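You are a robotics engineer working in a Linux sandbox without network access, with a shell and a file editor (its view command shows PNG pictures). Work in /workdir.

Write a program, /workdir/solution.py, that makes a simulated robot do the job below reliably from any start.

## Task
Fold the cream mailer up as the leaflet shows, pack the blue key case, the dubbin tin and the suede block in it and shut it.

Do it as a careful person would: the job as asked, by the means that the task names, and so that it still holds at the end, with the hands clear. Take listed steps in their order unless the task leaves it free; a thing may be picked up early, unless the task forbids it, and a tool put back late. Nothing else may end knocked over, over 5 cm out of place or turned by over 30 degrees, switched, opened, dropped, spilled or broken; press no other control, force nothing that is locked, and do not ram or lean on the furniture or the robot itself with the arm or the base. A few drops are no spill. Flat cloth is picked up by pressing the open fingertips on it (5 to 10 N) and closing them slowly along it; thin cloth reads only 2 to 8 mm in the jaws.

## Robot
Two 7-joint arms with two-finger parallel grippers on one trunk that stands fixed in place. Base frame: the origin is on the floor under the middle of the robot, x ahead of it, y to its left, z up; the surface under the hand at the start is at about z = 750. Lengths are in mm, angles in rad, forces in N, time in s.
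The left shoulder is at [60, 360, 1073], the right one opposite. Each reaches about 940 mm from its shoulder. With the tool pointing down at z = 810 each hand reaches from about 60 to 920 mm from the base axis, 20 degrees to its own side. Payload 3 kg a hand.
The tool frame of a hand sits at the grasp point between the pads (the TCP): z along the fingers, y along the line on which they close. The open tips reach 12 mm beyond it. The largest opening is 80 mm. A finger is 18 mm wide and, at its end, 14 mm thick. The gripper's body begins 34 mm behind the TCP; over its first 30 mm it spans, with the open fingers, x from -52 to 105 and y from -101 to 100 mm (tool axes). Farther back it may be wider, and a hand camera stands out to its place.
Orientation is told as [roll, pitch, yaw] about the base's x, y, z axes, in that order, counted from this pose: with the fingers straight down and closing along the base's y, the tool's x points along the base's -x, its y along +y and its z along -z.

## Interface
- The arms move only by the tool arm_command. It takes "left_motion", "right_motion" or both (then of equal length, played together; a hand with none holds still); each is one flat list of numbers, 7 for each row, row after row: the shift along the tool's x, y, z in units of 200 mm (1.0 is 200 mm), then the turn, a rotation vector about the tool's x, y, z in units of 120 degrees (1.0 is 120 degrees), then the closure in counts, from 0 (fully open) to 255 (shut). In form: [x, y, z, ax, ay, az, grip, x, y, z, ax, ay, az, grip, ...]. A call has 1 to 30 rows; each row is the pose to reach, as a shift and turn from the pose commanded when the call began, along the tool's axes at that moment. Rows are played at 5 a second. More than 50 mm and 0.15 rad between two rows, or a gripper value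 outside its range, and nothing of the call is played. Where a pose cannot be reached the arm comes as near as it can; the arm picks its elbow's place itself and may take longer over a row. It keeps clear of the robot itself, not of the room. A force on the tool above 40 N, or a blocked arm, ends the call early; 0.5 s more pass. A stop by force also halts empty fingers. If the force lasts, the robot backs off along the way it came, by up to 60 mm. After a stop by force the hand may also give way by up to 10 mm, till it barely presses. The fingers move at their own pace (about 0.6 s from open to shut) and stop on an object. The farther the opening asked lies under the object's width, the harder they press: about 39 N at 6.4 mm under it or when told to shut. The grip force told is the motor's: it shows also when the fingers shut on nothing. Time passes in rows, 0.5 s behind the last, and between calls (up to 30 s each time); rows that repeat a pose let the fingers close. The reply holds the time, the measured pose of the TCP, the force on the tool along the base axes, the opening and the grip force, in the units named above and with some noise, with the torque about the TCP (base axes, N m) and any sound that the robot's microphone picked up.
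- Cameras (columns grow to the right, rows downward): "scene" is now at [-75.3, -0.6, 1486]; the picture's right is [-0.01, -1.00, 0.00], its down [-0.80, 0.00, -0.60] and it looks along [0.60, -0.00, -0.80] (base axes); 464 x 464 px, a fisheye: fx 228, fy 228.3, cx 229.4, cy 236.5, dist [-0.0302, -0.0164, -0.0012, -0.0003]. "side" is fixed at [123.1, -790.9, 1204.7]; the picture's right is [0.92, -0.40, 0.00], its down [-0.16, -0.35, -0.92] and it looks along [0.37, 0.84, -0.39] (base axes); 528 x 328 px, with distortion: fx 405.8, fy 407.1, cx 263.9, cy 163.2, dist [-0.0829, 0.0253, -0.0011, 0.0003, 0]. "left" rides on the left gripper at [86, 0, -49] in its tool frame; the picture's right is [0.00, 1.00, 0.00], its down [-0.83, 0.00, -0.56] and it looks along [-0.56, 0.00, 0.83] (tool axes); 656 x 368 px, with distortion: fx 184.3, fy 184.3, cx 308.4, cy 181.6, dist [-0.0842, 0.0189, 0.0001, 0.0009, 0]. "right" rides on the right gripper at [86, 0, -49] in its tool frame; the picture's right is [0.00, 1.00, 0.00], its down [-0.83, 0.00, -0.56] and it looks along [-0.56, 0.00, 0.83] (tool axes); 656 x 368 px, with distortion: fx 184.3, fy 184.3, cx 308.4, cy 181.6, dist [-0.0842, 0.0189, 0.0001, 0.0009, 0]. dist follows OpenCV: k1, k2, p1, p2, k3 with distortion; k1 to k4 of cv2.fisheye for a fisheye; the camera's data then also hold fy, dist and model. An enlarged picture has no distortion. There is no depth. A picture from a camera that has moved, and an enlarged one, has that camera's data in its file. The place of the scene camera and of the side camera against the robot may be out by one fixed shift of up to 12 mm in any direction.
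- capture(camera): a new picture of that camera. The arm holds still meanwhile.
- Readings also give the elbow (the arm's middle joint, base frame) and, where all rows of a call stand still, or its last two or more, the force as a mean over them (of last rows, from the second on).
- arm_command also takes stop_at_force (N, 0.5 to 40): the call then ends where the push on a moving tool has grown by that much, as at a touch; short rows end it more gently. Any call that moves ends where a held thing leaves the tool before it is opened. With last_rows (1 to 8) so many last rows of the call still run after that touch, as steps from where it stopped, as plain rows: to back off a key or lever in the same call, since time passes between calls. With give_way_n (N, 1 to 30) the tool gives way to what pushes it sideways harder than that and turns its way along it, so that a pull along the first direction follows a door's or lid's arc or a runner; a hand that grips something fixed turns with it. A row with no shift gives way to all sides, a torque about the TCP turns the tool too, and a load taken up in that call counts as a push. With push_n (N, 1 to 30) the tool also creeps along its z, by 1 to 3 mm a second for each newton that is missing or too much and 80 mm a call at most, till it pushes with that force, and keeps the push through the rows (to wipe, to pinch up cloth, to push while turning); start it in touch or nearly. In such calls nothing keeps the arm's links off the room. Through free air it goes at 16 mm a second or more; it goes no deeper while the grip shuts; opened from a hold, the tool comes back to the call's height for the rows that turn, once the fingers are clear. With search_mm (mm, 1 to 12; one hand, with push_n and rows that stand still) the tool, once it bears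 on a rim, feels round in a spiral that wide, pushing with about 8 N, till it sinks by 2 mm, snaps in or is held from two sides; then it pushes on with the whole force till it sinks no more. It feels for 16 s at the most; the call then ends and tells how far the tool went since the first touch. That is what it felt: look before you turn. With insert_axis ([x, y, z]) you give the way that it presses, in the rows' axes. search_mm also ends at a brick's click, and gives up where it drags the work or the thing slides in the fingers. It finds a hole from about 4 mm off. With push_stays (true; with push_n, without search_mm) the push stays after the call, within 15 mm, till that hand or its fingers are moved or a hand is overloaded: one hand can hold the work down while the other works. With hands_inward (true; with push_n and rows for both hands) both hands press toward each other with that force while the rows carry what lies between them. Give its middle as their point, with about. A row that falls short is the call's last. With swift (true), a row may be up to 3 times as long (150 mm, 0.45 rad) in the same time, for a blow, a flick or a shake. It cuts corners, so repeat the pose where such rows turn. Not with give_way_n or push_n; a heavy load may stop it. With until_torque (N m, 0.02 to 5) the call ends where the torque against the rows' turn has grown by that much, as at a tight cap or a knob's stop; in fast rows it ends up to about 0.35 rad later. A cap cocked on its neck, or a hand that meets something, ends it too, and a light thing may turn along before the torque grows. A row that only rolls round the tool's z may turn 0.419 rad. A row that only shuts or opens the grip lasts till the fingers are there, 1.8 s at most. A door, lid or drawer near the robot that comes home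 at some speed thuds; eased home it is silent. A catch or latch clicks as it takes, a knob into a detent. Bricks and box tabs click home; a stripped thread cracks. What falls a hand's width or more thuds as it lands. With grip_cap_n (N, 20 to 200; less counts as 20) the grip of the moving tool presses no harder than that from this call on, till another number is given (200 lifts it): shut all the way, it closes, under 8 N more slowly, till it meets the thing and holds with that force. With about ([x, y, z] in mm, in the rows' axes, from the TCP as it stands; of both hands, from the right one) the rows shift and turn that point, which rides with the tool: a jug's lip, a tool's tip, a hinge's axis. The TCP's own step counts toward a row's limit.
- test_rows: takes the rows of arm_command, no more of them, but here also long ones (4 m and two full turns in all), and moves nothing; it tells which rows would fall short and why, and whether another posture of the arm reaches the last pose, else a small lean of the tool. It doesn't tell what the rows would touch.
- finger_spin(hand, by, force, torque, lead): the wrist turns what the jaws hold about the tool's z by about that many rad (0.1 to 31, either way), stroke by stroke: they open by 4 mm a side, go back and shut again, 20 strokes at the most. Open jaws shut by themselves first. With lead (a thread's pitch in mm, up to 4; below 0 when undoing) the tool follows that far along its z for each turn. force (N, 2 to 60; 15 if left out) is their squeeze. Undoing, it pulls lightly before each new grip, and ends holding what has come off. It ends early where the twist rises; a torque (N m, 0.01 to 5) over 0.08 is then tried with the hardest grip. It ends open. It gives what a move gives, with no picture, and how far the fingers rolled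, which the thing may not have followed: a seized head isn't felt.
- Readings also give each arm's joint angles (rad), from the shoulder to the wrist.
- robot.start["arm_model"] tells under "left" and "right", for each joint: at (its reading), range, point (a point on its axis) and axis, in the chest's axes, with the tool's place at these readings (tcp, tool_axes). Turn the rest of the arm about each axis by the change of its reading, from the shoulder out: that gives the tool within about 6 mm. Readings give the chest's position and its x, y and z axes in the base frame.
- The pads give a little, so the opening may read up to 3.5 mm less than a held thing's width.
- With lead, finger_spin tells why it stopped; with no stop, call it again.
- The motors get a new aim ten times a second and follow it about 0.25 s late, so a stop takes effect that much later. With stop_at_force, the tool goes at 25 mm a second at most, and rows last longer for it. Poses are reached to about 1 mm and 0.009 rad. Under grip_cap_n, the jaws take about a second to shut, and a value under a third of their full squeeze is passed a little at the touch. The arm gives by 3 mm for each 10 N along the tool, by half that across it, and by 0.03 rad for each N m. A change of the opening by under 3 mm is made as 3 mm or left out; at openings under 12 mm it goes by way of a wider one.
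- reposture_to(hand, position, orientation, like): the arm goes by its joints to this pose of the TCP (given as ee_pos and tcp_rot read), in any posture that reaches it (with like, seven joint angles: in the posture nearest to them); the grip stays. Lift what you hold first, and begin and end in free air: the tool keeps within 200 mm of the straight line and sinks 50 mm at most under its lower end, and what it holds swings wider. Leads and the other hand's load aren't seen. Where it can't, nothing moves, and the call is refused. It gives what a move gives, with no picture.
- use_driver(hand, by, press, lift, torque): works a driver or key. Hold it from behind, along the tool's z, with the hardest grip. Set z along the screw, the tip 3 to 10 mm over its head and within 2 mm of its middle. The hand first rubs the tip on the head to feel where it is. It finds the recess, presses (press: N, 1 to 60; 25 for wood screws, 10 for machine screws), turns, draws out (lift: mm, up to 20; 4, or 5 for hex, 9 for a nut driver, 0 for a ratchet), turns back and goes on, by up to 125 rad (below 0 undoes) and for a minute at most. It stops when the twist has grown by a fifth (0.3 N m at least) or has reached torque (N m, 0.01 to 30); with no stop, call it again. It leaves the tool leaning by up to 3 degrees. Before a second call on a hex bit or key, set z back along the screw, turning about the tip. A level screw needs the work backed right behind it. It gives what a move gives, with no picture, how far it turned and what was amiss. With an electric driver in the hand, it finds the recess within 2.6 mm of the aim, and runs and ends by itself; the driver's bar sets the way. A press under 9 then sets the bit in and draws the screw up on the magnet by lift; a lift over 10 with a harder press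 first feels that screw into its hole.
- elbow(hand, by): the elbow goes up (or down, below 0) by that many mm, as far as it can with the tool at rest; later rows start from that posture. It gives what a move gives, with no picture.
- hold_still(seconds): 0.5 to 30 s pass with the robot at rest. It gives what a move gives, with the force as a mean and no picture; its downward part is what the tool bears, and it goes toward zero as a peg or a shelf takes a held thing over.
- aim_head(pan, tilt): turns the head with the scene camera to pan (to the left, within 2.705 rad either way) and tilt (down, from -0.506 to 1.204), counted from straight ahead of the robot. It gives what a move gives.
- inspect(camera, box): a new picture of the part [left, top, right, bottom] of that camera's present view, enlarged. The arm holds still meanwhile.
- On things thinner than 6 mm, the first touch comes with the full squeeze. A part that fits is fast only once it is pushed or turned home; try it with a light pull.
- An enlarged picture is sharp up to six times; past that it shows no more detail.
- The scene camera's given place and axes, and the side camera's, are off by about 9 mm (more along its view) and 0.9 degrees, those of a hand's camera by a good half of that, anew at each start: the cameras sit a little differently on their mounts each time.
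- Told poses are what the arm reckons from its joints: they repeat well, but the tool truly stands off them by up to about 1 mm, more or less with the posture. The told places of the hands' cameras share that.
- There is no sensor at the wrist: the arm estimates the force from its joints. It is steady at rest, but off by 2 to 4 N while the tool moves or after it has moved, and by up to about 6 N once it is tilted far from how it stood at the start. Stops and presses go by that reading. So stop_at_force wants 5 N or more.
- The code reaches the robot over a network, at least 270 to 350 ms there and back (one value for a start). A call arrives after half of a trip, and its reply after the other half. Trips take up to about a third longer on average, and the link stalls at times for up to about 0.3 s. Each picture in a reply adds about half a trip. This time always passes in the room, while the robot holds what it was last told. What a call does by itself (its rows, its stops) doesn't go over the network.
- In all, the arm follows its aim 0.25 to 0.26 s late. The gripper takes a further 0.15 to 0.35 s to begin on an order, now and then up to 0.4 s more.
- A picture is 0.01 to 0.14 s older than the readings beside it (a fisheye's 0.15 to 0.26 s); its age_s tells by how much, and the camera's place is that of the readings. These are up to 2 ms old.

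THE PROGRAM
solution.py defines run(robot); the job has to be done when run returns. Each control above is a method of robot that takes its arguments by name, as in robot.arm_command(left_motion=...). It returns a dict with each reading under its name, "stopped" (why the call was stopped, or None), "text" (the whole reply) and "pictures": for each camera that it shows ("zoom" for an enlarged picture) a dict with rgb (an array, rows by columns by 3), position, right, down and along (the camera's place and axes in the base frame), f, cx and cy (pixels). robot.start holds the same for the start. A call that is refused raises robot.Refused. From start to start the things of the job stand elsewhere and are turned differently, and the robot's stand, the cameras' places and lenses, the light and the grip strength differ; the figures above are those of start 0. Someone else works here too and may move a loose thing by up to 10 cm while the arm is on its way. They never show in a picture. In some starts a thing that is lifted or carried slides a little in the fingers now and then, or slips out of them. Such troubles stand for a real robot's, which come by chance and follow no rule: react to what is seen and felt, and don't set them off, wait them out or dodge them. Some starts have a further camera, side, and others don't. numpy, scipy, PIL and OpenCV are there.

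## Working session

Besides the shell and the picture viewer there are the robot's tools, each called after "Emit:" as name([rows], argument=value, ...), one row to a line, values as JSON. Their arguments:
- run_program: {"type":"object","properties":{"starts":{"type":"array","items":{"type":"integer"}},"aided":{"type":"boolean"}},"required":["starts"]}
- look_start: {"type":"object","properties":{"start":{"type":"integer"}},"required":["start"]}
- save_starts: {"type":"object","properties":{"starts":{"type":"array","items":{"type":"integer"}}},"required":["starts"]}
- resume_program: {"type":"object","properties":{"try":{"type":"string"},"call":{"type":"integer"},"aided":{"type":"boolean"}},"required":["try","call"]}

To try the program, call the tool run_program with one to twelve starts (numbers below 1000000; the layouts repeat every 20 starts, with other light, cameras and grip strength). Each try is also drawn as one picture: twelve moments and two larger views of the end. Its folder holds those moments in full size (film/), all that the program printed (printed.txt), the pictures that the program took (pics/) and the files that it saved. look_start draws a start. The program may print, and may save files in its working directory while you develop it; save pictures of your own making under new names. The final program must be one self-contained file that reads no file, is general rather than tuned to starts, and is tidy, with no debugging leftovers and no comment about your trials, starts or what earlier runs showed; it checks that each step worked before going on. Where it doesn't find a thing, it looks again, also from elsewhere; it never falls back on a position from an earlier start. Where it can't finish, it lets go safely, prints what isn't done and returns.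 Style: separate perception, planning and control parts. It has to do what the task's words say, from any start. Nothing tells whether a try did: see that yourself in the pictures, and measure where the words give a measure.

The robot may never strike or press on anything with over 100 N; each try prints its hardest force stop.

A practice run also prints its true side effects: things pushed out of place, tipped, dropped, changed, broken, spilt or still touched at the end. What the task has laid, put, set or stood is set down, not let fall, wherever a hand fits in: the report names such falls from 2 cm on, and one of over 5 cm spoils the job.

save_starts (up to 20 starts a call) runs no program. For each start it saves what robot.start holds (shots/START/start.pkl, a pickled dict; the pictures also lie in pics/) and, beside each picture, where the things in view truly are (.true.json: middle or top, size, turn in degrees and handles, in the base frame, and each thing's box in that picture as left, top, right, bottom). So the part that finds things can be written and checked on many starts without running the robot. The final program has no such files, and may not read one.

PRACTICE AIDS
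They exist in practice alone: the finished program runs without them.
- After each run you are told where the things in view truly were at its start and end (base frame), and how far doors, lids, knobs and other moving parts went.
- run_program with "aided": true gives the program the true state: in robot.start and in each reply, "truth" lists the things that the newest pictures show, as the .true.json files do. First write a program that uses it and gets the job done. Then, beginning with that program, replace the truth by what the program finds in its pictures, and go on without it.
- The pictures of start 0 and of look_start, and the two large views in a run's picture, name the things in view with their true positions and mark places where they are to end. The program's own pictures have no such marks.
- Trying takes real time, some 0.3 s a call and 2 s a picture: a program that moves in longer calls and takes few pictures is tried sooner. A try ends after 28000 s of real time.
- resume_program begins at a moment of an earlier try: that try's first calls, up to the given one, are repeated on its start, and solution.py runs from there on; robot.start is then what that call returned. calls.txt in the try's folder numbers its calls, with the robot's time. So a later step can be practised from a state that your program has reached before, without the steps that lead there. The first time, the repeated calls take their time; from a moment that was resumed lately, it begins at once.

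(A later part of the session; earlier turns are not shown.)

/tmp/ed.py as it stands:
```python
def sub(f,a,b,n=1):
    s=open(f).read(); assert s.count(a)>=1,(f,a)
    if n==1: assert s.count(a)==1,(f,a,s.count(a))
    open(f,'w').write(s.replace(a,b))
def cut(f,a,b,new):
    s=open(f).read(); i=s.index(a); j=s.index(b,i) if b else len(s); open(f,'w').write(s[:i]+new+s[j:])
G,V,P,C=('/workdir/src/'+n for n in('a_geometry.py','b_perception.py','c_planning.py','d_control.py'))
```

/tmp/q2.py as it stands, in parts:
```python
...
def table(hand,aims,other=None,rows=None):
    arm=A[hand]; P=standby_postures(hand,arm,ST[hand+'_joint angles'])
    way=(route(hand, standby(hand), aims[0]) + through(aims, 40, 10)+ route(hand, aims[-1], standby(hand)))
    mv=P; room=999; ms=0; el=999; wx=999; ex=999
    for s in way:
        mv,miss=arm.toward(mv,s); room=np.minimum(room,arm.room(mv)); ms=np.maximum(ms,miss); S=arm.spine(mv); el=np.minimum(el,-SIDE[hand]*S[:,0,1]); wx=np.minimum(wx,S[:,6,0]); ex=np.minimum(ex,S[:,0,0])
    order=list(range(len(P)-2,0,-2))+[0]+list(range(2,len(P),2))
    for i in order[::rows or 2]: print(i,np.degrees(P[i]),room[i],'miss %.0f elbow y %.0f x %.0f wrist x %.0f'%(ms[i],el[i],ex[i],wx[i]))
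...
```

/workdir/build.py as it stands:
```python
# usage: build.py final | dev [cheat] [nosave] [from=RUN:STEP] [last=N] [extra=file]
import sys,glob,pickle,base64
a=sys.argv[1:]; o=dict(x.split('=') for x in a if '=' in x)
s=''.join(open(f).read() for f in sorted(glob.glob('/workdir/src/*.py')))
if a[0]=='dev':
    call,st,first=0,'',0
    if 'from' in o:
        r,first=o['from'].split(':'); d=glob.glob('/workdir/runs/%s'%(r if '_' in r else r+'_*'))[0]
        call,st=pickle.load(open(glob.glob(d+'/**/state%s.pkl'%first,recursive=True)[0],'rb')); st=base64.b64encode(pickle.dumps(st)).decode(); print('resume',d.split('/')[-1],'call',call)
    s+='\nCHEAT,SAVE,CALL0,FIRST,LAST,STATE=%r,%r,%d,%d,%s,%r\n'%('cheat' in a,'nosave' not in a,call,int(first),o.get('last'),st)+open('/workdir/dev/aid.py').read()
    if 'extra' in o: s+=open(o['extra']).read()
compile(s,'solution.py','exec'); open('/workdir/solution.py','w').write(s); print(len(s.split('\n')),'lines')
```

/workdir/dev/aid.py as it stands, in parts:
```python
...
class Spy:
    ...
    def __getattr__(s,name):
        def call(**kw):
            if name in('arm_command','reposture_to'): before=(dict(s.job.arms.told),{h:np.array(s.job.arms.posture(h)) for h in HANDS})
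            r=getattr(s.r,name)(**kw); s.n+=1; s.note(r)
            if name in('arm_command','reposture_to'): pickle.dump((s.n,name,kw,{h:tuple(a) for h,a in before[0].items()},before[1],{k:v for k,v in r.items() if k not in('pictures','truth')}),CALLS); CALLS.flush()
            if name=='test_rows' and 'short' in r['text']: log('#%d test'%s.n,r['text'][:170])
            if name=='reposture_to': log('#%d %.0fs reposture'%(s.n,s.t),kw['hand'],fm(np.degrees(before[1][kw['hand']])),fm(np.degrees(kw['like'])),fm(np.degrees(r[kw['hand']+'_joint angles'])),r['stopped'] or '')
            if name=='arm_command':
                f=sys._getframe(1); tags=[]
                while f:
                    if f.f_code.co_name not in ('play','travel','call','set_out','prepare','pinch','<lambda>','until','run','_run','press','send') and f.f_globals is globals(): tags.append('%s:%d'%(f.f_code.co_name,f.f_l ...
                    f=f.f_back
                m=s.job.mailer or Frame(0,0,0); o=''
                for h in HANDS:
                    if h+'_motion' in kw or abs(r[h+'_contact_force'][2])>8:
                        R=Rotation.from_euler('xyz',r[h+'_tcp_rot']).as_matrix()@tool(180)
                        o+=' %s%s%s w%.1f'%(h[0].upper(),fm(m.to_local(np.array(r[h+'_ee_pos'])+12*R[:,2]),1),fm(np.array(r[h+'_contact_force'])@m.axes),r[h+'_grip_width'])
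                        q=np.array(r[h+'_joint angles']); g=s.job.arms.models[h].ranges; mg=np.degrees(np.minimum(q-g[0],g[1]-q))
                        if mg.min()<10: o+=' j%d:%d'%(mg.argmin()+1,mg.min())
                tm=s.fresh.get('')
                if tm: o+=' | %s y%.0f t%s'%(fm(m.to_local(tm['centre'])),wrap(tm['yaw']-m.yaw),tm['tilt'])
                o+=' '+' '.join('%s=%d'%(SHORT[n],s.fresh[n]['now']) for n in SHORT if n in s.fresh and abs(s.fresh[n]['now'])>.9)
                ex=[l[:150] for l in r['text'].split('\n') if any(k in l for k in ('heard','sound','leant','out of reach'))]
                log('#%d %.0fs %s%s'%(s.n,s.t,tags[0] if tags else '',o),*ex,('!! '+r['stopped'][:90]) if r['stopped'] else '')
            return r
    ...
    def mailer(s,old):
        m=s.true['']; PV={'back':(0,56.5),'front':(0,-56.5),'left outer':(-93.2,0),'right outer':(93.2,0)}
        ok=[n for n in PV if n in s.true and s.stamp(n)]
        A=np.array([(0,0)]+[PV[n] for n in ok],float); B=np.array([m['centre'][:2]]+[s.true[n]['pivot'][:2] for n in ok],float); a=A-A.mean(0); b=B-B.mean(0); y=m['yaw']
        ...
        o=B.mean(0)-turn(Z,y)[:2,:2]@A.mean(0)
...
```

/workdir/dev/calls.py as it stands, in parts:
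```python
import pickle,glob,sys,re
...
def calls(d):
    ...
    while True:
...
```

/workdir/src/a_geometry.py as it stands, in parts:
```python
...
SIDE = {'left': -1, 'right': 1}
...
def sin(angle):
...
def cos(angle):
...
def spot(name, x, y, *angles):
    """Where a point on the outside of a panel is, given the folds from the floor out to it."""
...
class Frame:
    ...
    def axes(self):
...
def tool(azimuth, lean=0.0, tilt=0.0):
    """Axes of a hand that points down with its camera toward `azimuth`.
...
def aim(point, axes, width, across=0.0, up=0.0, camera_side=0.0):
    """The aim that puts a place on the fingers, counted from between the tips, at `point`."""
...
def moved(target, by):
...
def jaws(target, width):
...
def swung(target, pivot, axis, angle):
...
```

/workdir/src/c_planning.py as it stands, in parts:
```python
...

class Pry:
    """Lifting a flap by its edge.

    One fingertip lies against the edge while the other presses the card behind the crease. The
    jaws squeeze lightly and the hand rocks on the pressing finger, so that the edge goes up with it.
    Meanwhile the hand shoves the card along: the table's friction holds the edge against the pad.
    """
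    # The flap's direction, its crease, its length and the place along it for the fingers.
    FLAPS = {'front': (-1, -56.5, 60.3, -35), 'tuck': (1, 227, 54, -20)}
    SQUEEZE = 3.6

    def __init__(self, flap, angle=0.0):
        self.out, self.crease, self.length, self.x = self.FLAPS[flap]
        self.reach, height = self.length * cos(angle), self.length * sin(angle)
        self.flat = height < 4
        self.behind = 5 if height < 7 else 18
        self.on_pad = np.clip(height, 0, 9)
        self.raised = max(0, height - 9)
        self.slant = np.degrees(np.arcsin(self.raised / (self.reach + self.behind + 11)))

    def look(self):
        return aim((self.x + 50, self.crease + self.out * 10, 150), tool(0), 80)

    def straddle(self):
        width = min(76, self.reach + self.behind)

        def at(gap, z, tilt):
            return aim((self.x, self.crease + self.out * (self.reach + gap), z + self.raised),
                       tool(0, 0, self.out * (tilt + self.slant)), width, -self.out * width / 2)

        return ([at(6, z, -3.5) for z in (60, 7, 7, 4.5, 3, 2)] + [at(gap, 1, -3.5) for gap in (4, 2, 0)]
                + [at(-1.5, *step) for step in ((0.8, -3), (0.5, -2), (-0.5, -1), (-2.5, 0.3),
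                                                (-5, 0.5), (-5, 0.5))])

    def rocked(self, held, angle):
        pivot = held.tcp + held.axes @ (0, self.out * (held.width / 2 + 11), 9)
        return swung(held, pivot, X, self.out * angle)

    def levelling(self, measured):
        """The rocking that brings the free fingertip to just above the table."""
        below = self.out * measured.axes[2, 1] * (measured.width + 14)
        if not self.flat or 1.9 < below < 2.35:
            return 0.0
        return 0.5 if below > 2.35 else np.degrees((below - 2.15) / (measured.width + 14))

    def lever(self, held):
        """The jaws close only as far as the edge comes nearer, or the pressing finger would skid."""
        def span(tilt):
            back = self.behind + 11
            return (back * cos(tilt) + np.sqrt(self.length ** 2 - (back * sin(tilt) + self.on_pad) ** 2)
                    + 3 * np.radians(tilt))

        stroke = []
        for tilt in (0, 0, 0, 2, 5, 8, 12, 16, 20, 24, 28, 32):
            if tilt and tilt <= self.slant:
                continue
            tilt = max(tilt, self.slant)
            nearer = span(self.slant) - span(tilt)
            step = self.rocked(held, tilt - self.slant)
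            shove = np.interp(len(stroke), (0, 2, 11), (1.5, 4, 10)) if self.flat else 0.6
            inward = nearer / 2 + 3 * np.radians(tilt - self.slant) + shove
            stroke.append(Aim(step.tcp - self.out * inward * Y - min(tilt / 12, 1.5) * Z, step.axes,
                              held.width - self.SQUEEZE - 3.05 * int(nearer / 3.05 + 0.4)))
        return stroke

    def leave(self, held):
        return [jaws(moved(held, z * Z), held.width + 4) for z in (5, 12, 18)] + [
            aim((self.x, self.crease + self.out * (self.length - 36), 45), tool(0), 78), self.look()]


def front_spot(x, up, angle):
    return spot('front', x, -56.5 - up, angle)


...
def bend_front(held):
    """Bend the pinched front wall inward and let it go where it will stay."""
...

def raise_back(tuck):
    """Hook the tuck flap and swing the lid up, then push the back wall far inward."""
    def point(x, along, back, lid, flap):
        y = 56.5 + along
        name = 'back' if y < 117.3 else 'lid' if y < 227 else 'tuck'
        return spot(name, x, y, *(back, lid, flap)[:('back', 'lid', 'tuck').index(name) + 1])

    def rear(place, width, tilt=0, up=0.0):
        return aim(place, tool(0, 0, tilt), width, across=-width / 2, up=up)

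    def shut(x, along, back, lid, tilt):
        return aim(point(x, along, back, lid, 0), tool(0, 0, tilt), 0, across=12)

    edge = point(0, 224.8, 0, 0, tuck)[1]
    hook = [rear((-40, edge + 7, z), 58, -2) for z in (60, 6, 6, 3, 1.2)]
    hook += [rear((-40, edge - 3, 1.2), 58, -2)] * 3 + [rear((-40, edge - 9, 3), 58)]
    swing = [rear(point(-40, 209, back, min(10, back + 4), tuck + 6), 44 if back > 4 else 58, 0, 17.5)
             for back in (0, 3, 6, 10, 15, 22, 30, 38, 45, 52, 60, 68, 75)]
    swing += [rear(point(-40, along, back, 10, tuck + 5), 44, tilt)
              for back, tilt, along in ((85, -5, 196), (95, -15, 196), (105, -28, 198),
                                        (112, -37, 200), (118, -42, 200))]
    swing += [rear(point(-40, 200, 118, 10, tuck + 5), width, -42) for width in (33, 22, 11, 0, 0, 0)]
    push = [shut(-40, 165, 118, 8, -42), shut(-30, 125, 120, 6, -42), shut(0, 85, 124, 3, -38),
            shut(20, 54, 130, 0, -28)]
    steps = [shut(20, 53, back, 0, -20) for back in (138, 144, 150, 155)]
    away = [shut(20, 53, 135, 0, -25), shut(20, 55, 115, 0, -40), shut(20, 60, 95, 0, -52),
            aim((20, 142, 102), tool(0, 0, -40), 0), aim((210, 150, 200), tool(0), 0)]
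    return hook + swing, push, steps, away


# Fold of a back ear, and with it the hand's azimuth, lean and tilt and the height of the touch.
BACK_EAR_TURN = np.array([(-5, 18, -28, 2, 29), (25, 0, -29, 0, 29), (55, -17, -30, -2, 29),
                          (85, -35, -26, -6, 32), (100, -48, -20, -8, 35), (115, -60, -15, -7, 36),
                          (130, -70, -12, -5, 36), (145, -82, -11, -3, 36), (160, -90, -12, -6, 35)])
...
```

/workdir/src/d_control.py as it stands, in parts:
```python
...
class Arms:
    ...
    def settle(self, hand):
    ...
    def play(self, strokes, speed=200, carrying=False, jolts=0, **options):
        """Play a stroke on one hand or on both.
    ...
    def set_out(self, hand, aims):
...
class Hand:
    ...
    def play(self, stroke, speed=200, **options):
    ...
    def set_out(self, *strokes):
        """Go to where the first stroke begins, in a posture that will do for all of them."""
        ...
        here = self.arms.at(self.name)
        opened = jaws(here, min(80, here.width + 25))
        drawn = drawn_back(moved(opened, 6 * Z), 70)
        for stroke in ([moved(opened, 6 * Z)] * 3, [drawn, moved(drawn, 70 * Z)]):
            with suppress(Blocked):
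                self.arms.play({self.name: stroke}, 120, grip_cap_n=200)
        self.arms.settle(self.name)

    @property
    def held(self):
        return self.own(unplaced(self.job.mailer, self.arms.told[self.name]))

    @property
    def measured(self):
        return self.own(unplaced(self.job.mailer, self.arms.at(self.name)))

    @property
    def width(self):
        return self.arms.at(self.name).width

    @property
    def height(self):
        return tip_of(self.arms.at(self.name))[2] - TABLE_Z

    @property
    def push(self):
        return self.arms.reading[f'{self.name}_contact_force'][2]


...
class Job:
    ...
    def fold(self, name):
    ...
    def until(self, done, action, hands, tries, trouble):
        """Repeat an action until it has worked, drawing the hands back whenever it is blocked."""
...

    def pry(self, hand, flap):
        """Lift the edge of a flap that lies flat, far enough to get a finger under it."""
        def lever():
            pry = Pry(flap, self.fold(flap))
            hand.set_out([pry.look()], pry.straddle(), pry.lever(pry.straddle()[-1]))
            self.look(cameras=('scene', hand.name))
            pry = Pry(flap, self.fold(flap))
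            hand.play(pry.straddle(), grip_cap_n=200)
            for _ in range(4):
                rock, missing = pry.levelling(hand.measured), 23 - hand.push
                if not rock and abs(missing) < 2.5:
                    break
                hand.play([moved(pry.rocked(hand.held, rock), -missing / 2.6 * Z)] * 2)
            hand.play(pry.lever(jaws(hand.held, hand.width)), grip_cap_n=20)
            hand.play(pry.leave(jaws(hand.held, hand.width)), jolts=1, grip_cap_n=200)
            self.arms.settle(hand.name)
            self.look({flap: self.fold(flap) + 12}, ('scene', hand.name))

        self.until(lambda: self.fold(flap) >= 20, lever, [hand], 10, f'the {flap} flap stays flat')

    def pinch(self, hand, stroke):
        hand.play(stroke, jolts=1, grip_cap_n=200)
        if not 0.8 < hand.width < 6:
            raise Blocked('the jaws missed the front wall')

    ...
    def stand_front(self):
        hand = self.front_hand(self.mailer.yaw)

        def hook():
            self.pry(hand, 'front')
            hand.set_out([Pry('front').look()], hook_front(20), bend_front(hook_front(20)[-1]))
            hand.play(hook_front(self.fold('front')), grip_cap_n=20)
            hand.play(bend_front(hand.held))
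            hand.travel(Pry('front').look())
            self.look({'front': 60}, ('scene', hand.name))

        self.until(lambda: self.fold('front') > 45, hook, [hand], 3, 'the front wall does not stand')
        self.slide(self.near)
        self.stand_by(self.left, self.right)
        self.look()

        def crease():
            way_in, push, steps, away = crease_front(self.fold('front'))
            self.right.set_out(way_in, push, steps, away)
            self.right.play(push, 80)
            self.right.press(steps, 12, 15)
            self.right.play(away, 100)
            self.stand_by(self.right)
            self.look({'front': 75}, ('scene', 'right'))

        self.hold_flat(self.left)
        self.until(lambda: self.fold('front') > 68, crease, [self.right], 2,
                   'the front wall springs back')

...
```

```bash
cd /workdir; for s in 29 34 24; do echo $s; grep XP runs/050_start$s/log.txt | cut -c4-; done
```

```text
29
b2.15 N23 sq3.6 be5 ex0 [F(6 -1 23) t0.66 w64.6 g0.2 a0.0][F(4 2 23) t0.66 w64.3 g6.7 a0.1][F(5 -0 19) t0.49 w63.9 g5.9 a4.6][F(4 -1 19) t0.65 w63.9 g5.9 a8.6]
b2.15 N23 sq3.6 be5 ex2 [F(4 0 22) t0.47 w65.6 g0.0 a0.0][F(3 2 23) t0.43 w64.9 g6.8 a0.0][F(3 1 20) t0.43 w64.6 g6.0 a4.5][F(3 -1 19) t0.55 w64.3 g4.9 a8.4]
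b2.15 N23 sq5.5 be12 ex2 [F(6 -1 22) t0.66 w73.1 g0.0 a0.1] STOP
b2.70 N23 sq3.6 be5 ex2 [F(5 1 23) t0.24 w64.9 g0.1 a0.1][F(3 3 23) t0.18 w64.6 g7.1 a0.0][F(5 -1 20) t0.66 w64.3 g5.7 a4.0][F(4 -1 19) t0.78 w64.3 g6.0 a8.1]
b2.70 N23 sq5.5 be12 ex2 [F(4 2 23) t0.58 w73.1 g0.1 a0.1][F(4 3 23) t0.32 w72.4 g10.5 a0.1][F(4 -1 18) t0.66 w72.4 g9.7 a4.4][F(1 -3 16) t0.60 w72.1 g8.8 a9.1]
b3.30 N23 sq5.5 be12 ex2 [F(6 2 24) t-0.22 w71.7 g0.0 a0.1][F(3 1 23) t-0.14 w69.7 g7.1 a0.1][F(2 -2 18) t0.51 w69.4 g6.3 a3.1][F(2 -4 16) t0.60 w69.0 g5.7 a7.8]
b1.60 N23 sq5.5 be12 ex2 [F(5 0 24) t0.79 w72.1 g0.4 a0.1][F(5 1 24) t0.73 w70.7 g8.9 a0.3][F(5 -2 20) t0.74 w70.4 g8.3 a4.8][F(2 -4 20) t0.84 w70.0 g7.6 a9.4]
b2.15 N29 sq5.5 be12 ex2 [F(4 1 29) t0.82 w72.1 g0.3 a0.1][F(5 0 30) t0.91 w71.7 g10.8 a0.1][F(7 -2 27) t1.06 w71.4 g10.6 a4.8][F(6 -2 27) t1.11 w71.1 g9.8 a9.6]
b2.70 N29 sq5.5 be12 ex2 [F(8 2 31) t0.25 w72.1 g0.0 a0.0][F(5 1 30) t0.22 w71.4 g11.0 a0.1][F(6 -2 24) t0.85 w71.1 g10.4 a3.8][F(3 -2 22) t0.88 w71.1 g9.6 a8.5]
b2.70 N29 sq7.5 be12 ex2 [F(6 -0 29) t0.47 w71.7 g0.2 a0.1][F(6 0 29) t0.48 w71.1 g15.9 a0.1][F(7 -2 26) t0.78 w70.7 g15.5 a4.2][F(5 -3 25) t0.97 w70.4 g13.0 a8.8]
b2.15 N15 sq3.6 be12 ex2 [F(5 0 16) t0.46 w72.4 g0.0 a0.0][F(2 0 15) t0.41 w70.7 g4.9 a0.1][F(2 -1 15) t0.59 w70.4 g4.6 a5.0][F(1 -1 13) t0.71 w70.0 g3.4 a9.3]
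b2.70 N15 sq5.5 be12 ex2 [F(1 0 15) t0.17 w71.7 g0.0 a0.0][F(1 2 16) t0.04 w69.0 g5.0 a0.0][F(1 0 12) t0.28 w68.7 g4.3 a4.3][F(1 -1 12) t0.42 w68.3 g3.7 a8.6]
34
b2.15 N23 sq3.6 be5 ex0 [F(-7 2 22) t0.80 w66.1 g1.9 a0.0][F(-8 4 24) t0.86 w64.8 g5.2 a0.1][F(-9 2 21) t0.81 w64.4 g5.2 a4.0][F(-7 -1 18) t0.92 w64.4 g4.2 a8.0]
b2.15 N23 sq3.6 be5 ex2 [F(-7 5 23) t0.57 w66.1 g1.7 a0.0] STOP
b2.15 N23 sq5.5 be12 ex2 [F(-7 3 22) t0.98 w73.1 g1.8 a0.0][F(-4 2 22) t0.82 w71.0 g8.5 a0.1][F(-4 -1 17) t1.00 w70.7 g8.1 a5.1][F(-4 -1 16) t0.70 w70.7 g7.7 a9.5]
b2.70 N23 sq3.6 be5 ex2 [F(-9 4 23) t0.40 w66.1 g1.5 a0.0][F(-7 4 22) t0.38 w65.1 g6.3 a0.0][F(-6 0 19) t0.67 w64.8 g5.5 a3.8][F(-6 -1 19) t0.84 w64.8 g5.0 a8.1]
b2.70 N23 sq5.5 be12 ex2 [F(-7 4 23) t0.27 w71.0 g0.9 a0.0] STOP
b3.30 N23 sq5.5 be12 ex2 [F(-7 3 23) t0.11 w72.4 g0.2 a0.1][F(-7 4 22) t0.08 w69.3 g3.7 a0.0][F(-8 1 19) t0.63 w68.9 g3.9 a2.8][F(-4 -2 17) t0.74 w68.9 g3.2 a7.5]
b1.60 N23 sq5.5 be12 ex2 [F(-9 1 23) t0.88 w72.4 g1.5 a0.1][F(-8 2 23) t0.71 w70.7 g8.9 a0.4][F(-7 3 22) t0.73 w70.7 g8.3 a5.0][F(-6 0 19) t0.99 w70.3 g7.4 a9.5]
b2.15 N29 sq5.5 be12 ex2 [F(-10 5 28) t0.91 w73.5 g2.3 a0.1][F(-10 6 29) t0.89 w71.8 g8.5 a0.2][F(-8 2 27) t1.04 w71.4 g8.4 a5.1][F(-9 -1 26) t1.23 w71.0 g8.0 a9.5]
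b2.70 N29 sq5.5 be12 ex2 [F(-10 1 30) t0.73 w72.4 g1.0 a0.0] STOP
b2.70 N29 sq7.5 be12 ex2 [F(-9 5 30) t0.38 w72.4 g0.9 a0.1] STOP
b2.15 N15 sq3.6 be12 ex2 [F(-5 2 16) t0.48 w72.4 g0.8 a0.0][F(-2 1 16) t0.38 w69.6 g2.7 a0.4][F(-3 -1 13) t0.60 w68.2 g0.0 a1.3][F(-3 -1 13) t0.52 w67.9 g0.1 a1.3]
b2.70 N15 sq5.5 be12 ex2 [F(-5 2 15) t0.42 w71.8 g1.4 a0.6][F(-4 0 14) t0.32 w70.3 g8.7 a0.6][F(-4 -2 13) t0.60 w70.0 g7.9 a5.0][F(-3 -1 10) t0.27 w69.6 g7.4 a9.8]
24
b2.15 N23 sq3.6 be5 ex0 [F(3 -7 24) t0.76 w64.8 g0.1 a0.0][F(4 -4 24) t0.73 w64.6 g11.7 a0.1][F(4 -5 22) t0.81 w64.3 g11.5 a4.3][F(4 -5 21) t0.90 w64.1 g10.0 a8.4]
b2.15 N23 sq3.6 be5 ex2 [F(4 -4 21) t0.57 w65.0 g0.1 a0.2][F(4 -5 23) t0.66 w64.8 g11.7 a0.2][F(4 -5 23) t0.91 w64.3 g11.0 a4.4][F(4 -5 21) t1.00 w64.3 g10.2 a8.8]
b2.15 N23 sq5.5 be12 ex2 [F(3 -7 25) t0.84 w73.0 g0.0 a0.0][F(5 -6 25) t0.81 w71.5 g18.3 a0.1][F(-0 -4 21) t0.81 w69.4 g9.5 a4.7][F(1 -5 18) t0.83 w69.1 g8.4 a9.2]
b2.70 N23 sq3.6 be5 ex2 [F(3 -4 25) t0.36 w65.0 g0.1 a0.1][F(3 -3 25) t0.21 w64.3 g11.2 a0.1][F(2 -6 19) t0.76 w63.8 g9.7 a3.7][F(2 -4 20) t0.79 w63.1 g7.5 a8.1]
b2.70 N23 sq5.5 be12 ex2 [F(2 -4 22) t0.10 w72.0 g0.0 a0.1][F(1 -5 21) t0.19 w69.8 g11.3 a0.3] STOP
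b3.30 N23 sq5.5 be12 ex2 [F(3 -1 25) t-0.50 w72.5 g0.1 a0.1][F(4 -7 25) t-0.39 w69.1 g6.2 a0.3][F(-1 -6 18) t0.56 w68.4 g4.0 a2.7][F(1 -6 18) t0.83 w68.2 g3.1 a7.6]
b1.60 N23 sq5.5 be12 ex2 [F(6 -7 25) t0.85 w70.8 g0.0 a0.0][F(4 -6 23) t0.73 w69.6 g16.9 a0.0][F(2 -4 20) t0.63 w69.4 g15.4 a4.4][F(3 -6 20) t0.75 w69.1 g13.9 a9.2]
b2.15 N29 sq5.5 be12 ex2 [F(7 -8 28) t0.87 w71.5 g0.0 a0.0][F(7 -9 31) t1.17 w70.8 g19.9 a0.1][F(4 -10 27) t1.22 w70.6 g18.9 a4.5][F(4 -9 27) t1.31 w70.1 g17.1 a9.3]
b2.70 N29 sq5.5 be12 ex2 [F(4 -4 28) t0.02 w72.5 g0.1 a0.1] STOP
b2.70 N29 sq7.5 be12 ex2  STOP
b2.15 N15 sq3.6 be12 ex2 [F(2 -2 14) t0.38 w71.5 g0.1 a0.0][F(2 -4 15) t0.22 w69.8 g9.0 a0.1][F(-1 -4 12) t0.39 w68.6 g4.8 a5.0][F(-1 -4 12) t0.69 w68.4 g3.6 a9.3]
b2.70 N15 sq5.5 be12 ex2 [F(-1 -2 16) t0.30 w71.3 g0.1 a0.0][F(0 -3 16) t0.30 w68.9 g10.2 a0.0][F(0 -7 15) t0.85 w68.4 g8.3 a4.4] STOP
```

```bash
cd /workdir; cp -r src src_bak4; cat > /tmp/e1.py <<'E'
exec(open('/tmp/ed.py').read())
cut(P,'class Pry:','def front_spot','''class Pry:
    """Lifting a flap by its edge.

    One fingertip lies against the edge while the other presses the card behind the crease. The
    jaws squeeze lightly and the hand rocks on the pressing finger, so that the edge goes up with it.
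    """
    # The flap's direction, its crease, its length and the place along it for the fingers.
    FLAPS = {'front': (-1, -56.5, 60.3, -35), 'tuck': (1, 227, 54, -20)}
    PRESS = 26.0        # N on the card
    SQUEEZE = 12.5      # N on the edge; with much more the pressing finger skids

    def __init__(self, flap, angle=0.0):
        self.out, self.crease, self.length, self.x = self.FLAPS[flap]
        self.reach, height = self.length * cos(angle), self.length * sin(angle)
        self.flat = height < 4
        self.behind = min(17, 76 - self.reach)
        self.raised = max(0, height - 9)
        self.slant = np.degrees(np.arcsin(self.raised / (self.reach + self.behind + 11)))

    def look(self):
        return aim((self.x + 50, self.crease + self.out * 10, 150), tool(0), 80)

    def straddle(self):
        width = self.reach + self.behind

        def at(gap, z, tilt):
            return aim((self.x, self.crease + self.out * (self.reach + gap), z + self.raised),
                       tool(0, 0, self.out * (tilt + self.slant)), width, -self.out * width / 2)

        return ([at(6, z, -3.5) for z in (60, 7, 7, 4.5, 3, 2)] + [at(gap, 1, -3.5) for gap in (4, 2, 0)]
                + [at(-2, *step) for step in ((0.8, -3), (0.5, -2), (-0.5, -1), (-2.5, 0.5),
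                                              (-5, 1), (-5, 1))])

    def rocked(self, held, angle):
        pivot = held.tcp + held.axes @ (0, self.out * (held.width / 2 + 11), 9)
        return swung(held, pivot, X, self.out * angle)

    def easing(self, force):
        """The shift that leaves the right press and next to no drag on the card."""
        return (force - (0, 2 * self.out, self.PRESS)) * (0.13, 0.13, 0.38)

    def levelling(self, measured):
        """The rocking that brings the free fingertip to just above the table."""
        below = self.out * measured.axes[2, 1] * (measured.width + 14)
        if not self.flat or 1.45 < below < 1.9:
            return 0.0
        return min(0.5, np.degrees((below - 1.7) / (measured.width + 14)))

    def tilts(self):
        """The rocking that lifts the flap, in legs between which the squeeze is topped up."""
        legs = ((2, 5, 8), (12, 15), (19, 22), (25, 28), (31, 34))
        return [[tilt - self.slant for tilt in leg] for leg in legs if leg[0] > self.slant]

    def lifted(self, held, angle):
        return moved(self.rocked(held, angle),
                     -self.out * 3 * np.radians(angle) * Y - min(angle / 12, 1.5) * Z)

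    def leave(self, held):
        return [jaws(moved(held, z * Z), held.width + 4) for z in (5, 12, 18)] + [
            aim((self.x, self.crease + self.out * (self.length - 36), 45), tool(0), 78), self.look()]


''')
cut(C,'    def pry(self, hand, flap):','    def pinch(self','''    def lever(self, hand, pry):
        hand.play(pry.straddle(), grip_cap_n=200)
        for _ in range(5):
            rock, shift = pry.levelling(hand.measured), pry.easing(hand.force)
            if not rock and np.abs(shift / (0.5, 0.5, 0.9)).max() < 1:
                break
            hand.play([moved(pry.rocked(hand.held, rock), shift)] * 2)
        held = jaws(hand.held, hand.width)
        width = held.width - 4
        hand.play([jaws(moved(held, -0.05 * row * Z), width) for row in range(1, 5)], grip_cap_n=20)
        stiffness = np.clip(hand.grip / max(hand.width - width, 1), 1.5, 4)
        for leg in pry.tilts():
            closing = (pry.SQUEEZE - hand.grip) / stiffness
            width -= max(closing, 3.05) if closing > 1.5 else 0
            stroke = [pry.lifted(held, angle) for angle in leg]
            hand.play([jaws(step, width) for step in stroke + stroke[-1:]])
            if hand.grip < 2:
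                break
            held = moved(held, min(pry.easing(hand.force)[2] + 1, 0) * Z)
        hand.play(pry.leave(jaws(hand.held, hand.width)), jolts=1, grip_cap_n=200)
        self.arms.settle(hand.name)

    def pry(self, hand, flap):
        """Lift the edge of a flap that lies flat, far enough to get a finger under it."""
        def lift():
            pry = Pry(flap, self.fold(flap))
            hand.set_out([pry.look()], pry.straddle(), [pry.lifted(pry.straddle()[-1], 34)])
            self.look(cameras=('scene', hand.name))
            self.lever(hand, Pry(flap, self.fold(flap)))
            self.look({flap: self.fold(flap) + 12}, ('scene', hand.name))

        self.until(lambda: self.fold(flap) >= 20, lift, [hand], 10, f'the {flap} flap stays flat')

''')
sub(C,'''    @property
    def push(self):
        return self.arms.reading[f'{self.name}_contact_force'][2]
''','''    @property
    def grip(self):
        return self.arms.reading[f'{self.name}_finger_force']

    @property
    def force(self):
        force = self.arms.reading[f'{self.name}_contact_force'] @ self.job.mailer.axes
        return force * (SIDE[self.name], 1, 1)

    @property
    def push(self):
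        return self.force[2]
''')
sub('/workdir/dev/aid.py',"r[h+'_grip_width'])\n","r[h+'_grip_width'])+(' g%.0f'%r[h+'_finger_force'] if r[h+'_finger_force']>1.5 else '')\n")
E
python3 /tmp/e1.py; grep -n "near\|FAILED\|!!\|STEP" runs/049_start36/log.txt | cut -c1-220 | tail -12; grep -n "swing" runs/049_start36/log.txt | cut -c1-250 | head -12;  grep -n "draw\|FAILED\|look" runs/049_start32/log.txt | cut -c1-220 | tail -24
```

```text
11:== STEP 1 clear the work place (call 18)
30:== STEP 2 stand the front wall up (call 38)
37:#48 86s lever:1526 R(-36.6 -78.4 2.7)(-1 -4 -0) w61.6 | (-0 8 2) y-0 t0  !! stopped in row 4 (right hand): the force on the tool passed its limit at 40 N (the reading
47:#64 110s lever:1526 R(-36.2 -77.3 2.8)(-1 -3 -2) w74.2 | (-1 7 2) y-0 t0  !! stopped in row 4 (right hand): the force on the tool passed its limit at 40 N (the reading
58:#81 136s lever:1526 R(-35.5 -79.6 2.6)(-1 -4 -1) w73.1 | (-1 11 2) y-1 t0  !! stopped in row 4 (right hand): the force on the tool passed its limit at 40 N (the reading
68:#97 161s lever:1526 R(-35.1 -77.3 2.7)(-1 -3 4) w73.2 | (-2 8 2) y-0 t0  !! stopped in row 5 (right hand): the force on the tool passed its limit at 40 N (the reading
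78:#113 186s lever:1526 R(-35.8 -78.3 2.5)(-0 -2 -1) w74.4 | (-1 7 2) y-1 t0  !! stopped in row 3 (right hand): the force on the tool passed its limit at 40 N (the reading
88:#129 210s lever:1526 R(-34.5 -78.1 3.4)(0 -1 0) w74.6 | (-1 9 2) y-0 t0  !! stopped in row 3 (right hand): the force on the tool passed its limit at 40 N (the reading
98:#145 234s lever:1526 R(-35.6 -78.4 2.5)(-1 -2 1) w74.5 | (-0 9 2) y-0 t0  !! stopped in row 3 (right hand): the force on the tool passed its limit at 40 N (the reading
107:#160 258s lever:1526 R(-35.9 -79.2 2.5)(2 -2 2) w72.4 | (-1 6 2) y0 t0  !! stopped in row 4 (right hand): the force on the tool passed its limit at 40 N (the reading
157:== STEP 3 stand the back wall up (call 237)
222:FAILED Failed('the back wall does not stand')
185:#275 469s swing:1608 L(-203.4 0.4 4.8)(-1 -2 20) w70.0 R(29.2 235.9 149.7)(1 -2 -1) w78.0 | (-0 0 2) y0 t0 F=82 T=25 lf=-6 
186:#276 475s swing:1609 L(-203.3 0.4 4.8)(-1 -2 20) w70.0 R(-38.6 64.0 185.0)(-1 1 1) w44.8 | (-0 0 2) y0 t0 B=69 F=82 L=12 T=32 lf=-6 right hand out of reach, approached as far as the arm can: row 25 (row 25: the arm would meet the other arm; short
201:#294 500s swing:1608 L(-203.3 0.6 4.8)(-0 -1 20) w70.0 R(29.7 235.4 148.8)(0 -1 -1) w79.7 | (-0 0 2) y0 t0 B=24 F=82 T=26 lf=-6 
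202:#295 506s swing:1609 L(-203.2 0.6 4.8)(-0 -1 21) w70.0 R(-39.7 65.7 185.3)(0 -0 0) w44.0 | (-0 -1 2) y0 t0 B=71 F=82 L=9 T=27 lf=-6 right hand out of reach, approached as far as the arm can: row 25 (row 25: the arm would meet the other arm; short
217:#313 532s swing:1608 L(-203.4 1.0 4.8)(-0 -1 20) w70.0 R(29.8 236.1 149.4)(1 -3 -2) w80.0 | (-0 -0 2) y0 t0 B=25 F=82 T=26 lf=-6 
218:#314 538s swing:1609 L(-203.4 1.0 4.8)(-0 -1 21) w70.0 R(-39.4 65.3 184.0)(0 0 1) w44.4 | (-0 -0 1) y-1 t0 B=71 F=82 L=10 T=28 lf=-6 right hand out of reach, approached as far as the arm can: row 25 (row 25: the arm would meet the other arm; shor
113:   look 0.0s at (481.2 47.0 -84.1) F=5
118:   look 0.0s at (481.2 46.2 -83.9) F=18
122:   look 0.0s at (481.2 46.2 -83.9) F=18
127:   look 0.0s at (481.8 46.2 -83.3) F=26
133:   look 0.0s at (485.0 58.6 -83.2) F=48 lO=2 lT=1
136:#205 336s draw:1548 L(-14.3 -67.2 150.9)(-0 -0 -0) w80.0 | (-0 0 4) y0 t1 F=48 lI=1 lO=2 lT=1 rO=1 rb=1 
137:   look 0.0s at (485.0 58.6 -83.2) F=48 lO=2 lT=1
138:#209 342s draw:1551 L(-35.7 -55.3 31.5)(1 2 0) w2.8 | (-6 1 6) y0 t3 B=1 F=87 lI=2 lO=2 lT=2 lf=-1 rb=1 
139:#210 346s draw:1553 L(6.8 -206.5 31.2)(0 1 1) w2.8 | (43 -153 6) y-6 t3 B=2 F=86 lI=1 lT=1 lf=-1 rb=1 
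140:#211 349s draw:1557 L(-35.5 -56.5 131.2)(0 2 -0) w64.2 | (-6 12 2) y0 t0 F=48 lI=1 lT=1 lf=-1 rb=1 
141:   look 0.0s at (349.4 -1.6 -90.2) F=48
143:#217 358s draw:1548 R(15.9 -66.4 149.5)(-0 -2 -1) w80.0 | (0 -0 2) y0 t0 F=48 lT=1 lf=-1 rb=1 
144:   look 0.0s at (349.4 -1.6 -90.2) F=48
145:#221 364s draw:1551 R(33.8 -54.4 36.3)(1 -0 12) w12.0 | (-2 30 1) y1 t0 F=55 lf=-1 rb=1 
150:   look 0.1s at (371.8 -1.0 -88.9) F=48
153:#233 383s draw:1548 R(13.8 -68.0 150.5)(1 1 -1) w79.5 | (0 0 2) y-0 t0 F=48 lf=-1 rb=1 
154:   look 0.0s at (371.8 -1.0 -88.9) F=48
155:#237 388s draw:1551 R(34.3 -53.6 36.9)(0 2 10) w11.5 | (-0 30 1) y1 t0 F=56 lf=-1 rb=1 
160:   look 0.1s at (396.2 -1.0 -88.1) F=48
163:#249 407s draw:1548 R(13.7 -66.3 151.2)(1 -0 -1) w80.0 | (-0 -0 2) y0 t0 F=48 lf=-1 rb=1 
164:   look 0.0s at (396.2 -1.0 -88.1) F=48
165:#253 412s draw:1551 R(34.4 -53.4 36.7)(3 2 11) w11.8 | (-2 30 2) y1 t0 F=57 lf=-1 
170:   look 0.0s at (421.8 2.0 -87.8) F=48
171:FAILED Failed('the blank did not slide into place')
```

```bash
cd /workdir; sed -n 128,135p runs/049_start32/log.txt | cut -c1-200;  sed -n 178,186p runs/049_start36/log.txt | cut -c1-200; grep "bench\|hold_flat\|repost" runs/049_start36/log.txt | cut -c1-200 | head -8; cat /tmp/g.py
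```

```text
#193 308s stand_by:1227 L(-248.0 27.0 389.7)(-0 1 -0) w78.5 | (0 0 1) y0 t0  
#195 311s hook:1580 L(-14.7 -68.2 149.8)(0 1 -0) w78.5 | (0 0 1) y0 t0 F=26 
#196 318s hook:1581 L(34.4 -60.2 16.8)(-0 -9 2) w9.5 | (-4 3 4) y1 t2 B=2 F=67 
#197 324s hook:1582 L(34.5 -62.8 75.0)(0 1 0) w40.5 | (-4 4 25) y1 t6 B=1 F=49 
#198 326s hook:1583 L(-16.0 -66.3 150.9)(0 2 -0) w80.0 | (-12 5 4) y0 t1 F=48 lI=1 lO=2 lT=1 rO=1 rb=1 
   look 0.0s at (485.0 58.6 -83.2) F=48 lO=2 lT=1
#202 331s stand_by:1227 L(-236.4 23.8 388.5)(-1 1 -1) w80.0 | (-0 0 4) y0 t1 lI=1 lO=2 lT=1 
#203 333s reposture left (39 -30 -32 134 -0 70 -79) (14 -25 -10 134 11 71 -89) (14 -25 -10 134 11 71 -89) 
#268 test right hand would fall short: row 15, 16, 17, 18, 19, 20, 21, 22 (row 15: the arm would meet the other arm; short by 61.0 mm and 0.157 rad; another posture of the arm reac
#269 461s reposture right (38 -30 -31 134 -0 69 -80) (-25 -27 22 133 26 76 -102) (-21 -27 20 133 25 75 -101) 
#270 test right hand would fall short: row 15, 16, 17, 18, 19, 20, 21, 22 (row 15: the arm would meet the other arm; short by 62.0 mm and 0.157 rad; another posture of the arm reac
#271 463s reposture right (-21 -27 20 133 25 75 -101) (-55 -38 45 131 40 85 -114) (-50 -35 42 131 37 83 -112) 
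#272 test right hand would fall short: row 15, 16, 17, 18, 19, 20, 21, 22 (row 15: the arm would meet the other arm; short by 61.0 mm and 0.157 rad; another posture of the arm reac
#273 466s reposture right (-50 -35 42 131 37 83 -112) (8 -25 -5 134 14 71 -91) (8 -25 -6 133 13 71 -91) 
#274 test right hand would fall short: row 15, 16, 17, 18, 19, 20, 21 (row 15: the arm would meet the other arm; short by 62.0 mm and 0.157 rad; another posture of the arm reaches 
#275 469s swing:1608 L(-203.4 0.4 4.8)(-1 -2 20) w70.0 R(29.2 235.9 149.7)(1 -2 -1) w78.0 | (-0 0 2) y0 t0 F=82 T=25 lf=-6 
#276 475s swing:1609 L(-203.3 0.4 4.8)(-1 -2 20) w70.0 R(-38.6 64.0 185.0)(-1 1 1) w44.8 | (-0 0 2) y0 t0 B=69 F=82 L=12 T=32 lf=-6 right hand out of reach, approached as far as the arm can: row 25 (r
   bench (262 -364 464 706 -236 747 196) near (348 0) far 485
#19 31s reposture right (-15 -26 14 133 22 74 -98) (8 -25 -5 134 14 71 -91) (9 -25 -6 134 13 71 -91) 
#105 173s reposture right (12 -25 -9 133 12 71 -90) (39 -30 -32 134 -1 70 -79) (38 -30 -31 134 0 70 -80) 
#203 341s reposture left (-2 -25 3 133 17 72 -94) (10 -25 -7 134 13 71 -90) (10 -25 -7 134 13 71 -91) 
#220 368s reposture left (10 -25 -7 133 13 71 -91) (84 -64 -58 131 -39 84 -46) (83 -62 -57 131 -37 83 -47) 
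#222 374s hold_flat:1567 L(-203.0 -1.3 71.5)(-0 0 1) w70.0 j4:6 | (0 0 2) y0 t0 F=58 
#223 376s hold_flat:1568 L(-203.6 0.3 4.9)(1 -1 16) w70.0 | (0 0 2) y0 t0 F=58 
#224 378s hold_flat:1569 L(-203.6 0.3 4.8)(1 -1 21) w70.0 | (0 0 2) y0 t0 F=58 
import sys
exec(open('/workdir/dev/calls.py').read())
def rep(d,n):
    C={c[0]:c for c in calls('/workdir/runs/'+d)}; r=C[n][5]
    P={h:pts(h,np.array(r[h+'_joint angles'])) for h in HANDS}
    best=sorted((np.linalg.norm(a[:,None]-b,axis=2).min().round(),k,l) for k,a in P['left'].items() for l,b in P['right'].items())[:4]
    print(d,n,[(int(a),b,c) for a,b,c in best])
    for h in HANDS: print('  ',h,np.degrees(r[h+'_joint angles']),'elb',P[h]['elb'][0],'wr',P[h]['wr'][0],'fl',P[h]['fl'][0],'tcp',np.array(r[h+'_ee_pos']))
    t=r['text']; i=t.find('out of reach'); print('  ',t[i:i+200] if i>0 else '')
for a in sys.argv[1:]:
    d,n=a.split(':'); rep(d,int(n))
```

```bash
cd /workdir; python3 /tmp/g.py 049_start36:276; grep -h "bench" runs/048_*/log.txt runs/045_*/log.txt | sort -u | cut -c1-100; grep -h -A1 "hook:" runs/048_*/log.txt | grep -v "^--\|look" | cut -c1-130 | awk 'NR%4!=1' | head -24
```

```text
049_start36 276 [(153, 'fore', 'palm'), (153, 'wr', 'palm'), (197, 'fore', 'fl'), (197, 'wr', 'fl')]
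   left [  41.   16.   -4.  157.   90.   11. -142.] elb [ 190.  255. 1354.] wr [298. 182. 983.] fl [352. 250. 969.] tcp [352. 208. 766.]
   right [ 32.   8.  17. 129.  -3.  43. -39.] elb [ 150. -276. 1376.] wr [ 358.  -29. 1153.] fl [ 414.   39. 1153.] tcp [415.  40. 947.]
   out of reach, approached as far as the arm can: row 25 (row 25: the arm would meet the other arm; short by 20.0 mm and 0.0 rad)
right joints allow a turn about the tool's z of: [0.175, 0.0]
chest posi
   bench (226 -396 408 636 -257 703 173) near (290 -50) far 420
   bench (254 -352 460 742 -83 726 347) near (363 0) far 490
   bench (254 -352 460 742 -85 726 345) near (363 0) far 490
   bench (262 -364 464 706 -236 747 196) near (348 0) far 485
   bench (262 -408 416 664 -277 755 153) near (332 -13) far 456
   bench (266 -368 468 728 -188 751 248) near (361 0) far 490
   bench (266 -384 436 726 -55 708 375) near (348 0) far 490
   bench (266 -464 344 644 -391 736 39) near (337 -8) far 460
   bench (270 -300 516 710 -21 746 409) near (338 41) far 485
   bench (270 -396 432 691 -205 779 225) near (342 -3) far 467
   bench (274 -268 576 775 -68 782 376) near (404 94) far 490
   bench (274 -268 576 776 -68 782 376) near (405 94) far 490
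   bench (294 -416 416 748 -165 790 265) near (383 0) far 490
   bench (298 -320 512 800 -84 757 348) near (407 36) far 490
   bench (306 -332 508 779 -116 789 320) near (409 28) far 490
   bench (306 -420 396 797 -175 796 255) near (424 0) far 490
   bench (306 -420 396 797 -177 796 253) near (424 0) far 490
   bench (310 -272 552 741 -109 801 321) near (383 80) far 490
   bench (310 -396 448 803 -200 807 244) near (430 0) far 490
   bench (314 -396 416 804 -197 810 233) near (430 0) far 490
   bench (362 -288 536 836 1 842 431) near (430 64) far 490
   bench (362 -384 468 883 -112 838 324) near (430 0) far 490
   bench (362 -460 352 849 -195 826 235) near (430 0) far 490
   bench (362 -460 352 849 -195 827 235) near (430 0) far 490
#62 114s hook:1565 R(-35.2 -55.5 18.5)(1 2 7) w3.6 | (-0 4 1) y-0 t0 F=85 
#63 120s hook:1566 R(-34.8 -62.8 74.7)(3 2 -1) w39.8 | (1 5 10) y-0 t4 B=1 F=59 
#64 121s hook:1567 R(14.4 -66.2 149.8)(0 0 1) w79.8 | (1 6 2) y-1 t0 F=58 
#72 137s hook:1565 L(34.6 -56.0 18.6)(1 2 11) w2.9 | (0 1 1) y-0 t0 F=88 
#73 143s hook:1566 L(34.4 -63.6 75.0)(-1 2 0) w39.8 | (2 5 1) y-0 t0 F=58 
#74 144s hook:1567 L(-15.1 -66.4 150.8)(-2 1 -0) w79.7 | (2 5 2) y-0 t0 F=58 
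#108 203s hook:1565 R(-34.1 -55.4 18.6)(4 1 12) w2.6 | (1 2 1) y0 t0 F=89 
#109 208s hook:1566 R(-34.0 -62.4 74.2)(3 1 1) w40.0 | (-0 8 2) y-1 t0 F=59 
#110 210s hook:1567 R(15.4 -65.4 149.3)(1 1 1) w79.9 | (-0 8 2) y-1 t0 F=59 
#85 156s hook:1565 R(-34.7 -56.3 18.8)(2 1 6) w3.0 | (-1 0 1) y-0 t0 F=88 
#86 161s hook:1566 R(-34.9 -63.0 75.5)(-0 2 -2) w39.9 | (-1 6 4) y-0 t2 B=1 F=59 
#87 162s hook:1567 R(15.3 -66.3 150.1)(-0 0 -0) w79.9 | (-1 6 2) y-0 t0 F=58 
#71 134s hook:1565 L(34.2 -56.0 18.0)(-1 -1 3) w2.9 | (1 2 1) y-0 t0 F=89 
#72 140s hook:1566 L(33.7 -62.5 74.7)(-1 -0 -0) w39.8 | (1 7 2) y1 t0 F=58 
#73 142s hook:1567 L(-15.9 -65.9 150.5)(-0 -0 0) w79.8 | (1 7 2) y1 t0 F=58 
#145 265s hook:1565 R(-34.0 -55.4 18.7)(1 -2 11) w3.0 | (0 2 1) y-0 t0 F=88 
#146 270s hook:1566 R(-34.9 -63.2 74.2)(1 -3 1) w39.8 | (-3 5 2) y-0 t0 F=58 
#147 272s hook:1567 R(15.7 -66.0 149.4)(0 -1 -0) w79.8 | (-3 5 2) y-0 t0 F=58 
#71 136s hook:1565 L(36.1 -56.2 18.8)(-3 -1 9) w2.8 | (-0 0 1) y0 t0 F=89 
#72 142s hook:1566 L(35.4 -62.6 75.0)(-1 -1 0) w39.8 | (-1 6 2) y0 t0 F=59 
#73 143s hook:1567 L(-14.9 -66.1 150.0)(-1 -1 -1) w79.8 | (-1 6 2) y0 t0 F=59 
#90 163s hook:1565 R(-35.5 -56.6 18.5)(-2 -3 3) w2.7 | (-2 1 1) y0 t0 F=89 
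#91 169s hook:1566 R(-35.3 -63.3 74.9)(-0 0 -3) w39.9 | (-4 4 2) y-2 t0 F=58 
#92 170s hook:1567 R(15.1 -66.9 149.9)(-1 2 -2) w79.8 | (-4 4 2) y-2 t0 F=58 
```

```bash
cd /workdir; cat > /tmp/e2.py <<'E'
exec(open('/tmp/ed.py').read())
sub(C,"hand.play(bend_front(hand.held))","hand.play([hand.held] * 2 + bend_front(hand.held), grip_cap_n=200)")
sub(C,"self.fold('front') > 45, hook, [hand], 3","self.fold('front') > 52, hook, [hand], 4")
cut(P,'def raise_back(tuck):','# Fold of a back ear','''def raise_back(tuck):
    """Hook the tuck flap and swing the lid up, then push the back wall far inward."""
    x = 20

    def point(along, back, lid, flap=0):
        y = 56.5 + along
        name = 'back' if y < 117.3 else 'lid' if y < 227 else 'tuck'
        return spot(name, x, y, *(back, lid, flap)[:('back', 'lid', 'tuck').index(name) + 1])

    def rear(place, width, tilt=0, up=0.0):
        return aim(place, tool(0, 0, tilt), width, across=-width / 2, up=up)

    def shut(along, back, lid, tilt):
        return aim(point(along, back, lid), tool(0, 0, tilt), 0, across=12)

    edge = point(224.8, 0, 0, tuck)[1]
    hook = [rear((x, edge + 7, z), 58, -2) for z in (60, 6, 6, 3, 1.2)]
    hook += [rear((x, edge - 3, 1.2), 58, -2)] * 3 + [rear((x, edge - 9, 3), 58)]
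    swing = [rear(point(209, back, min(10, back + 4), tuck + 6), 44 if back > 4 else 58, 0, 17.5)
             for back in (0, 3, 6, 10, 15, 22, 30, 38, 45, 52, 60, 68, 75)]
    swing += [rear(point(along, back, 10, tuck + 5), 44, tilt)
              for back, tilt, along in ((85, -5, 196), (95, -15, 196), (105, -28, 198),
                                        (112, -37, 200), (118, -42, 200))]
    swing += [rear(point(200, 118, 10, tuck + 5), width, -42) for width in (33, 22, 11, 0, 0, 0)]
    push = [shut(165, 118, 8, -42), shut(125, 120, 6, -42), shut(85, 124, 3, -38),
            shut(54, 130, 0, -28)]
    steps = [shut(53, back, 0, -20) for back in (138, 144, 150, 155)]
    away = [shut(53, 135, 0, -25), shut(55, 115, 0, -40), shut(60, 95, 0, -52),
            aim((x, 142, 102), tool(0, 0, -40), 0), aim((210, 150, 200), tool(0), 0)]
    return hook + swing, push, steps, away


''')
E
python3 /tmp/e2.py; python3 build.py dev cheat last=4
```

```text
1974 lines
```

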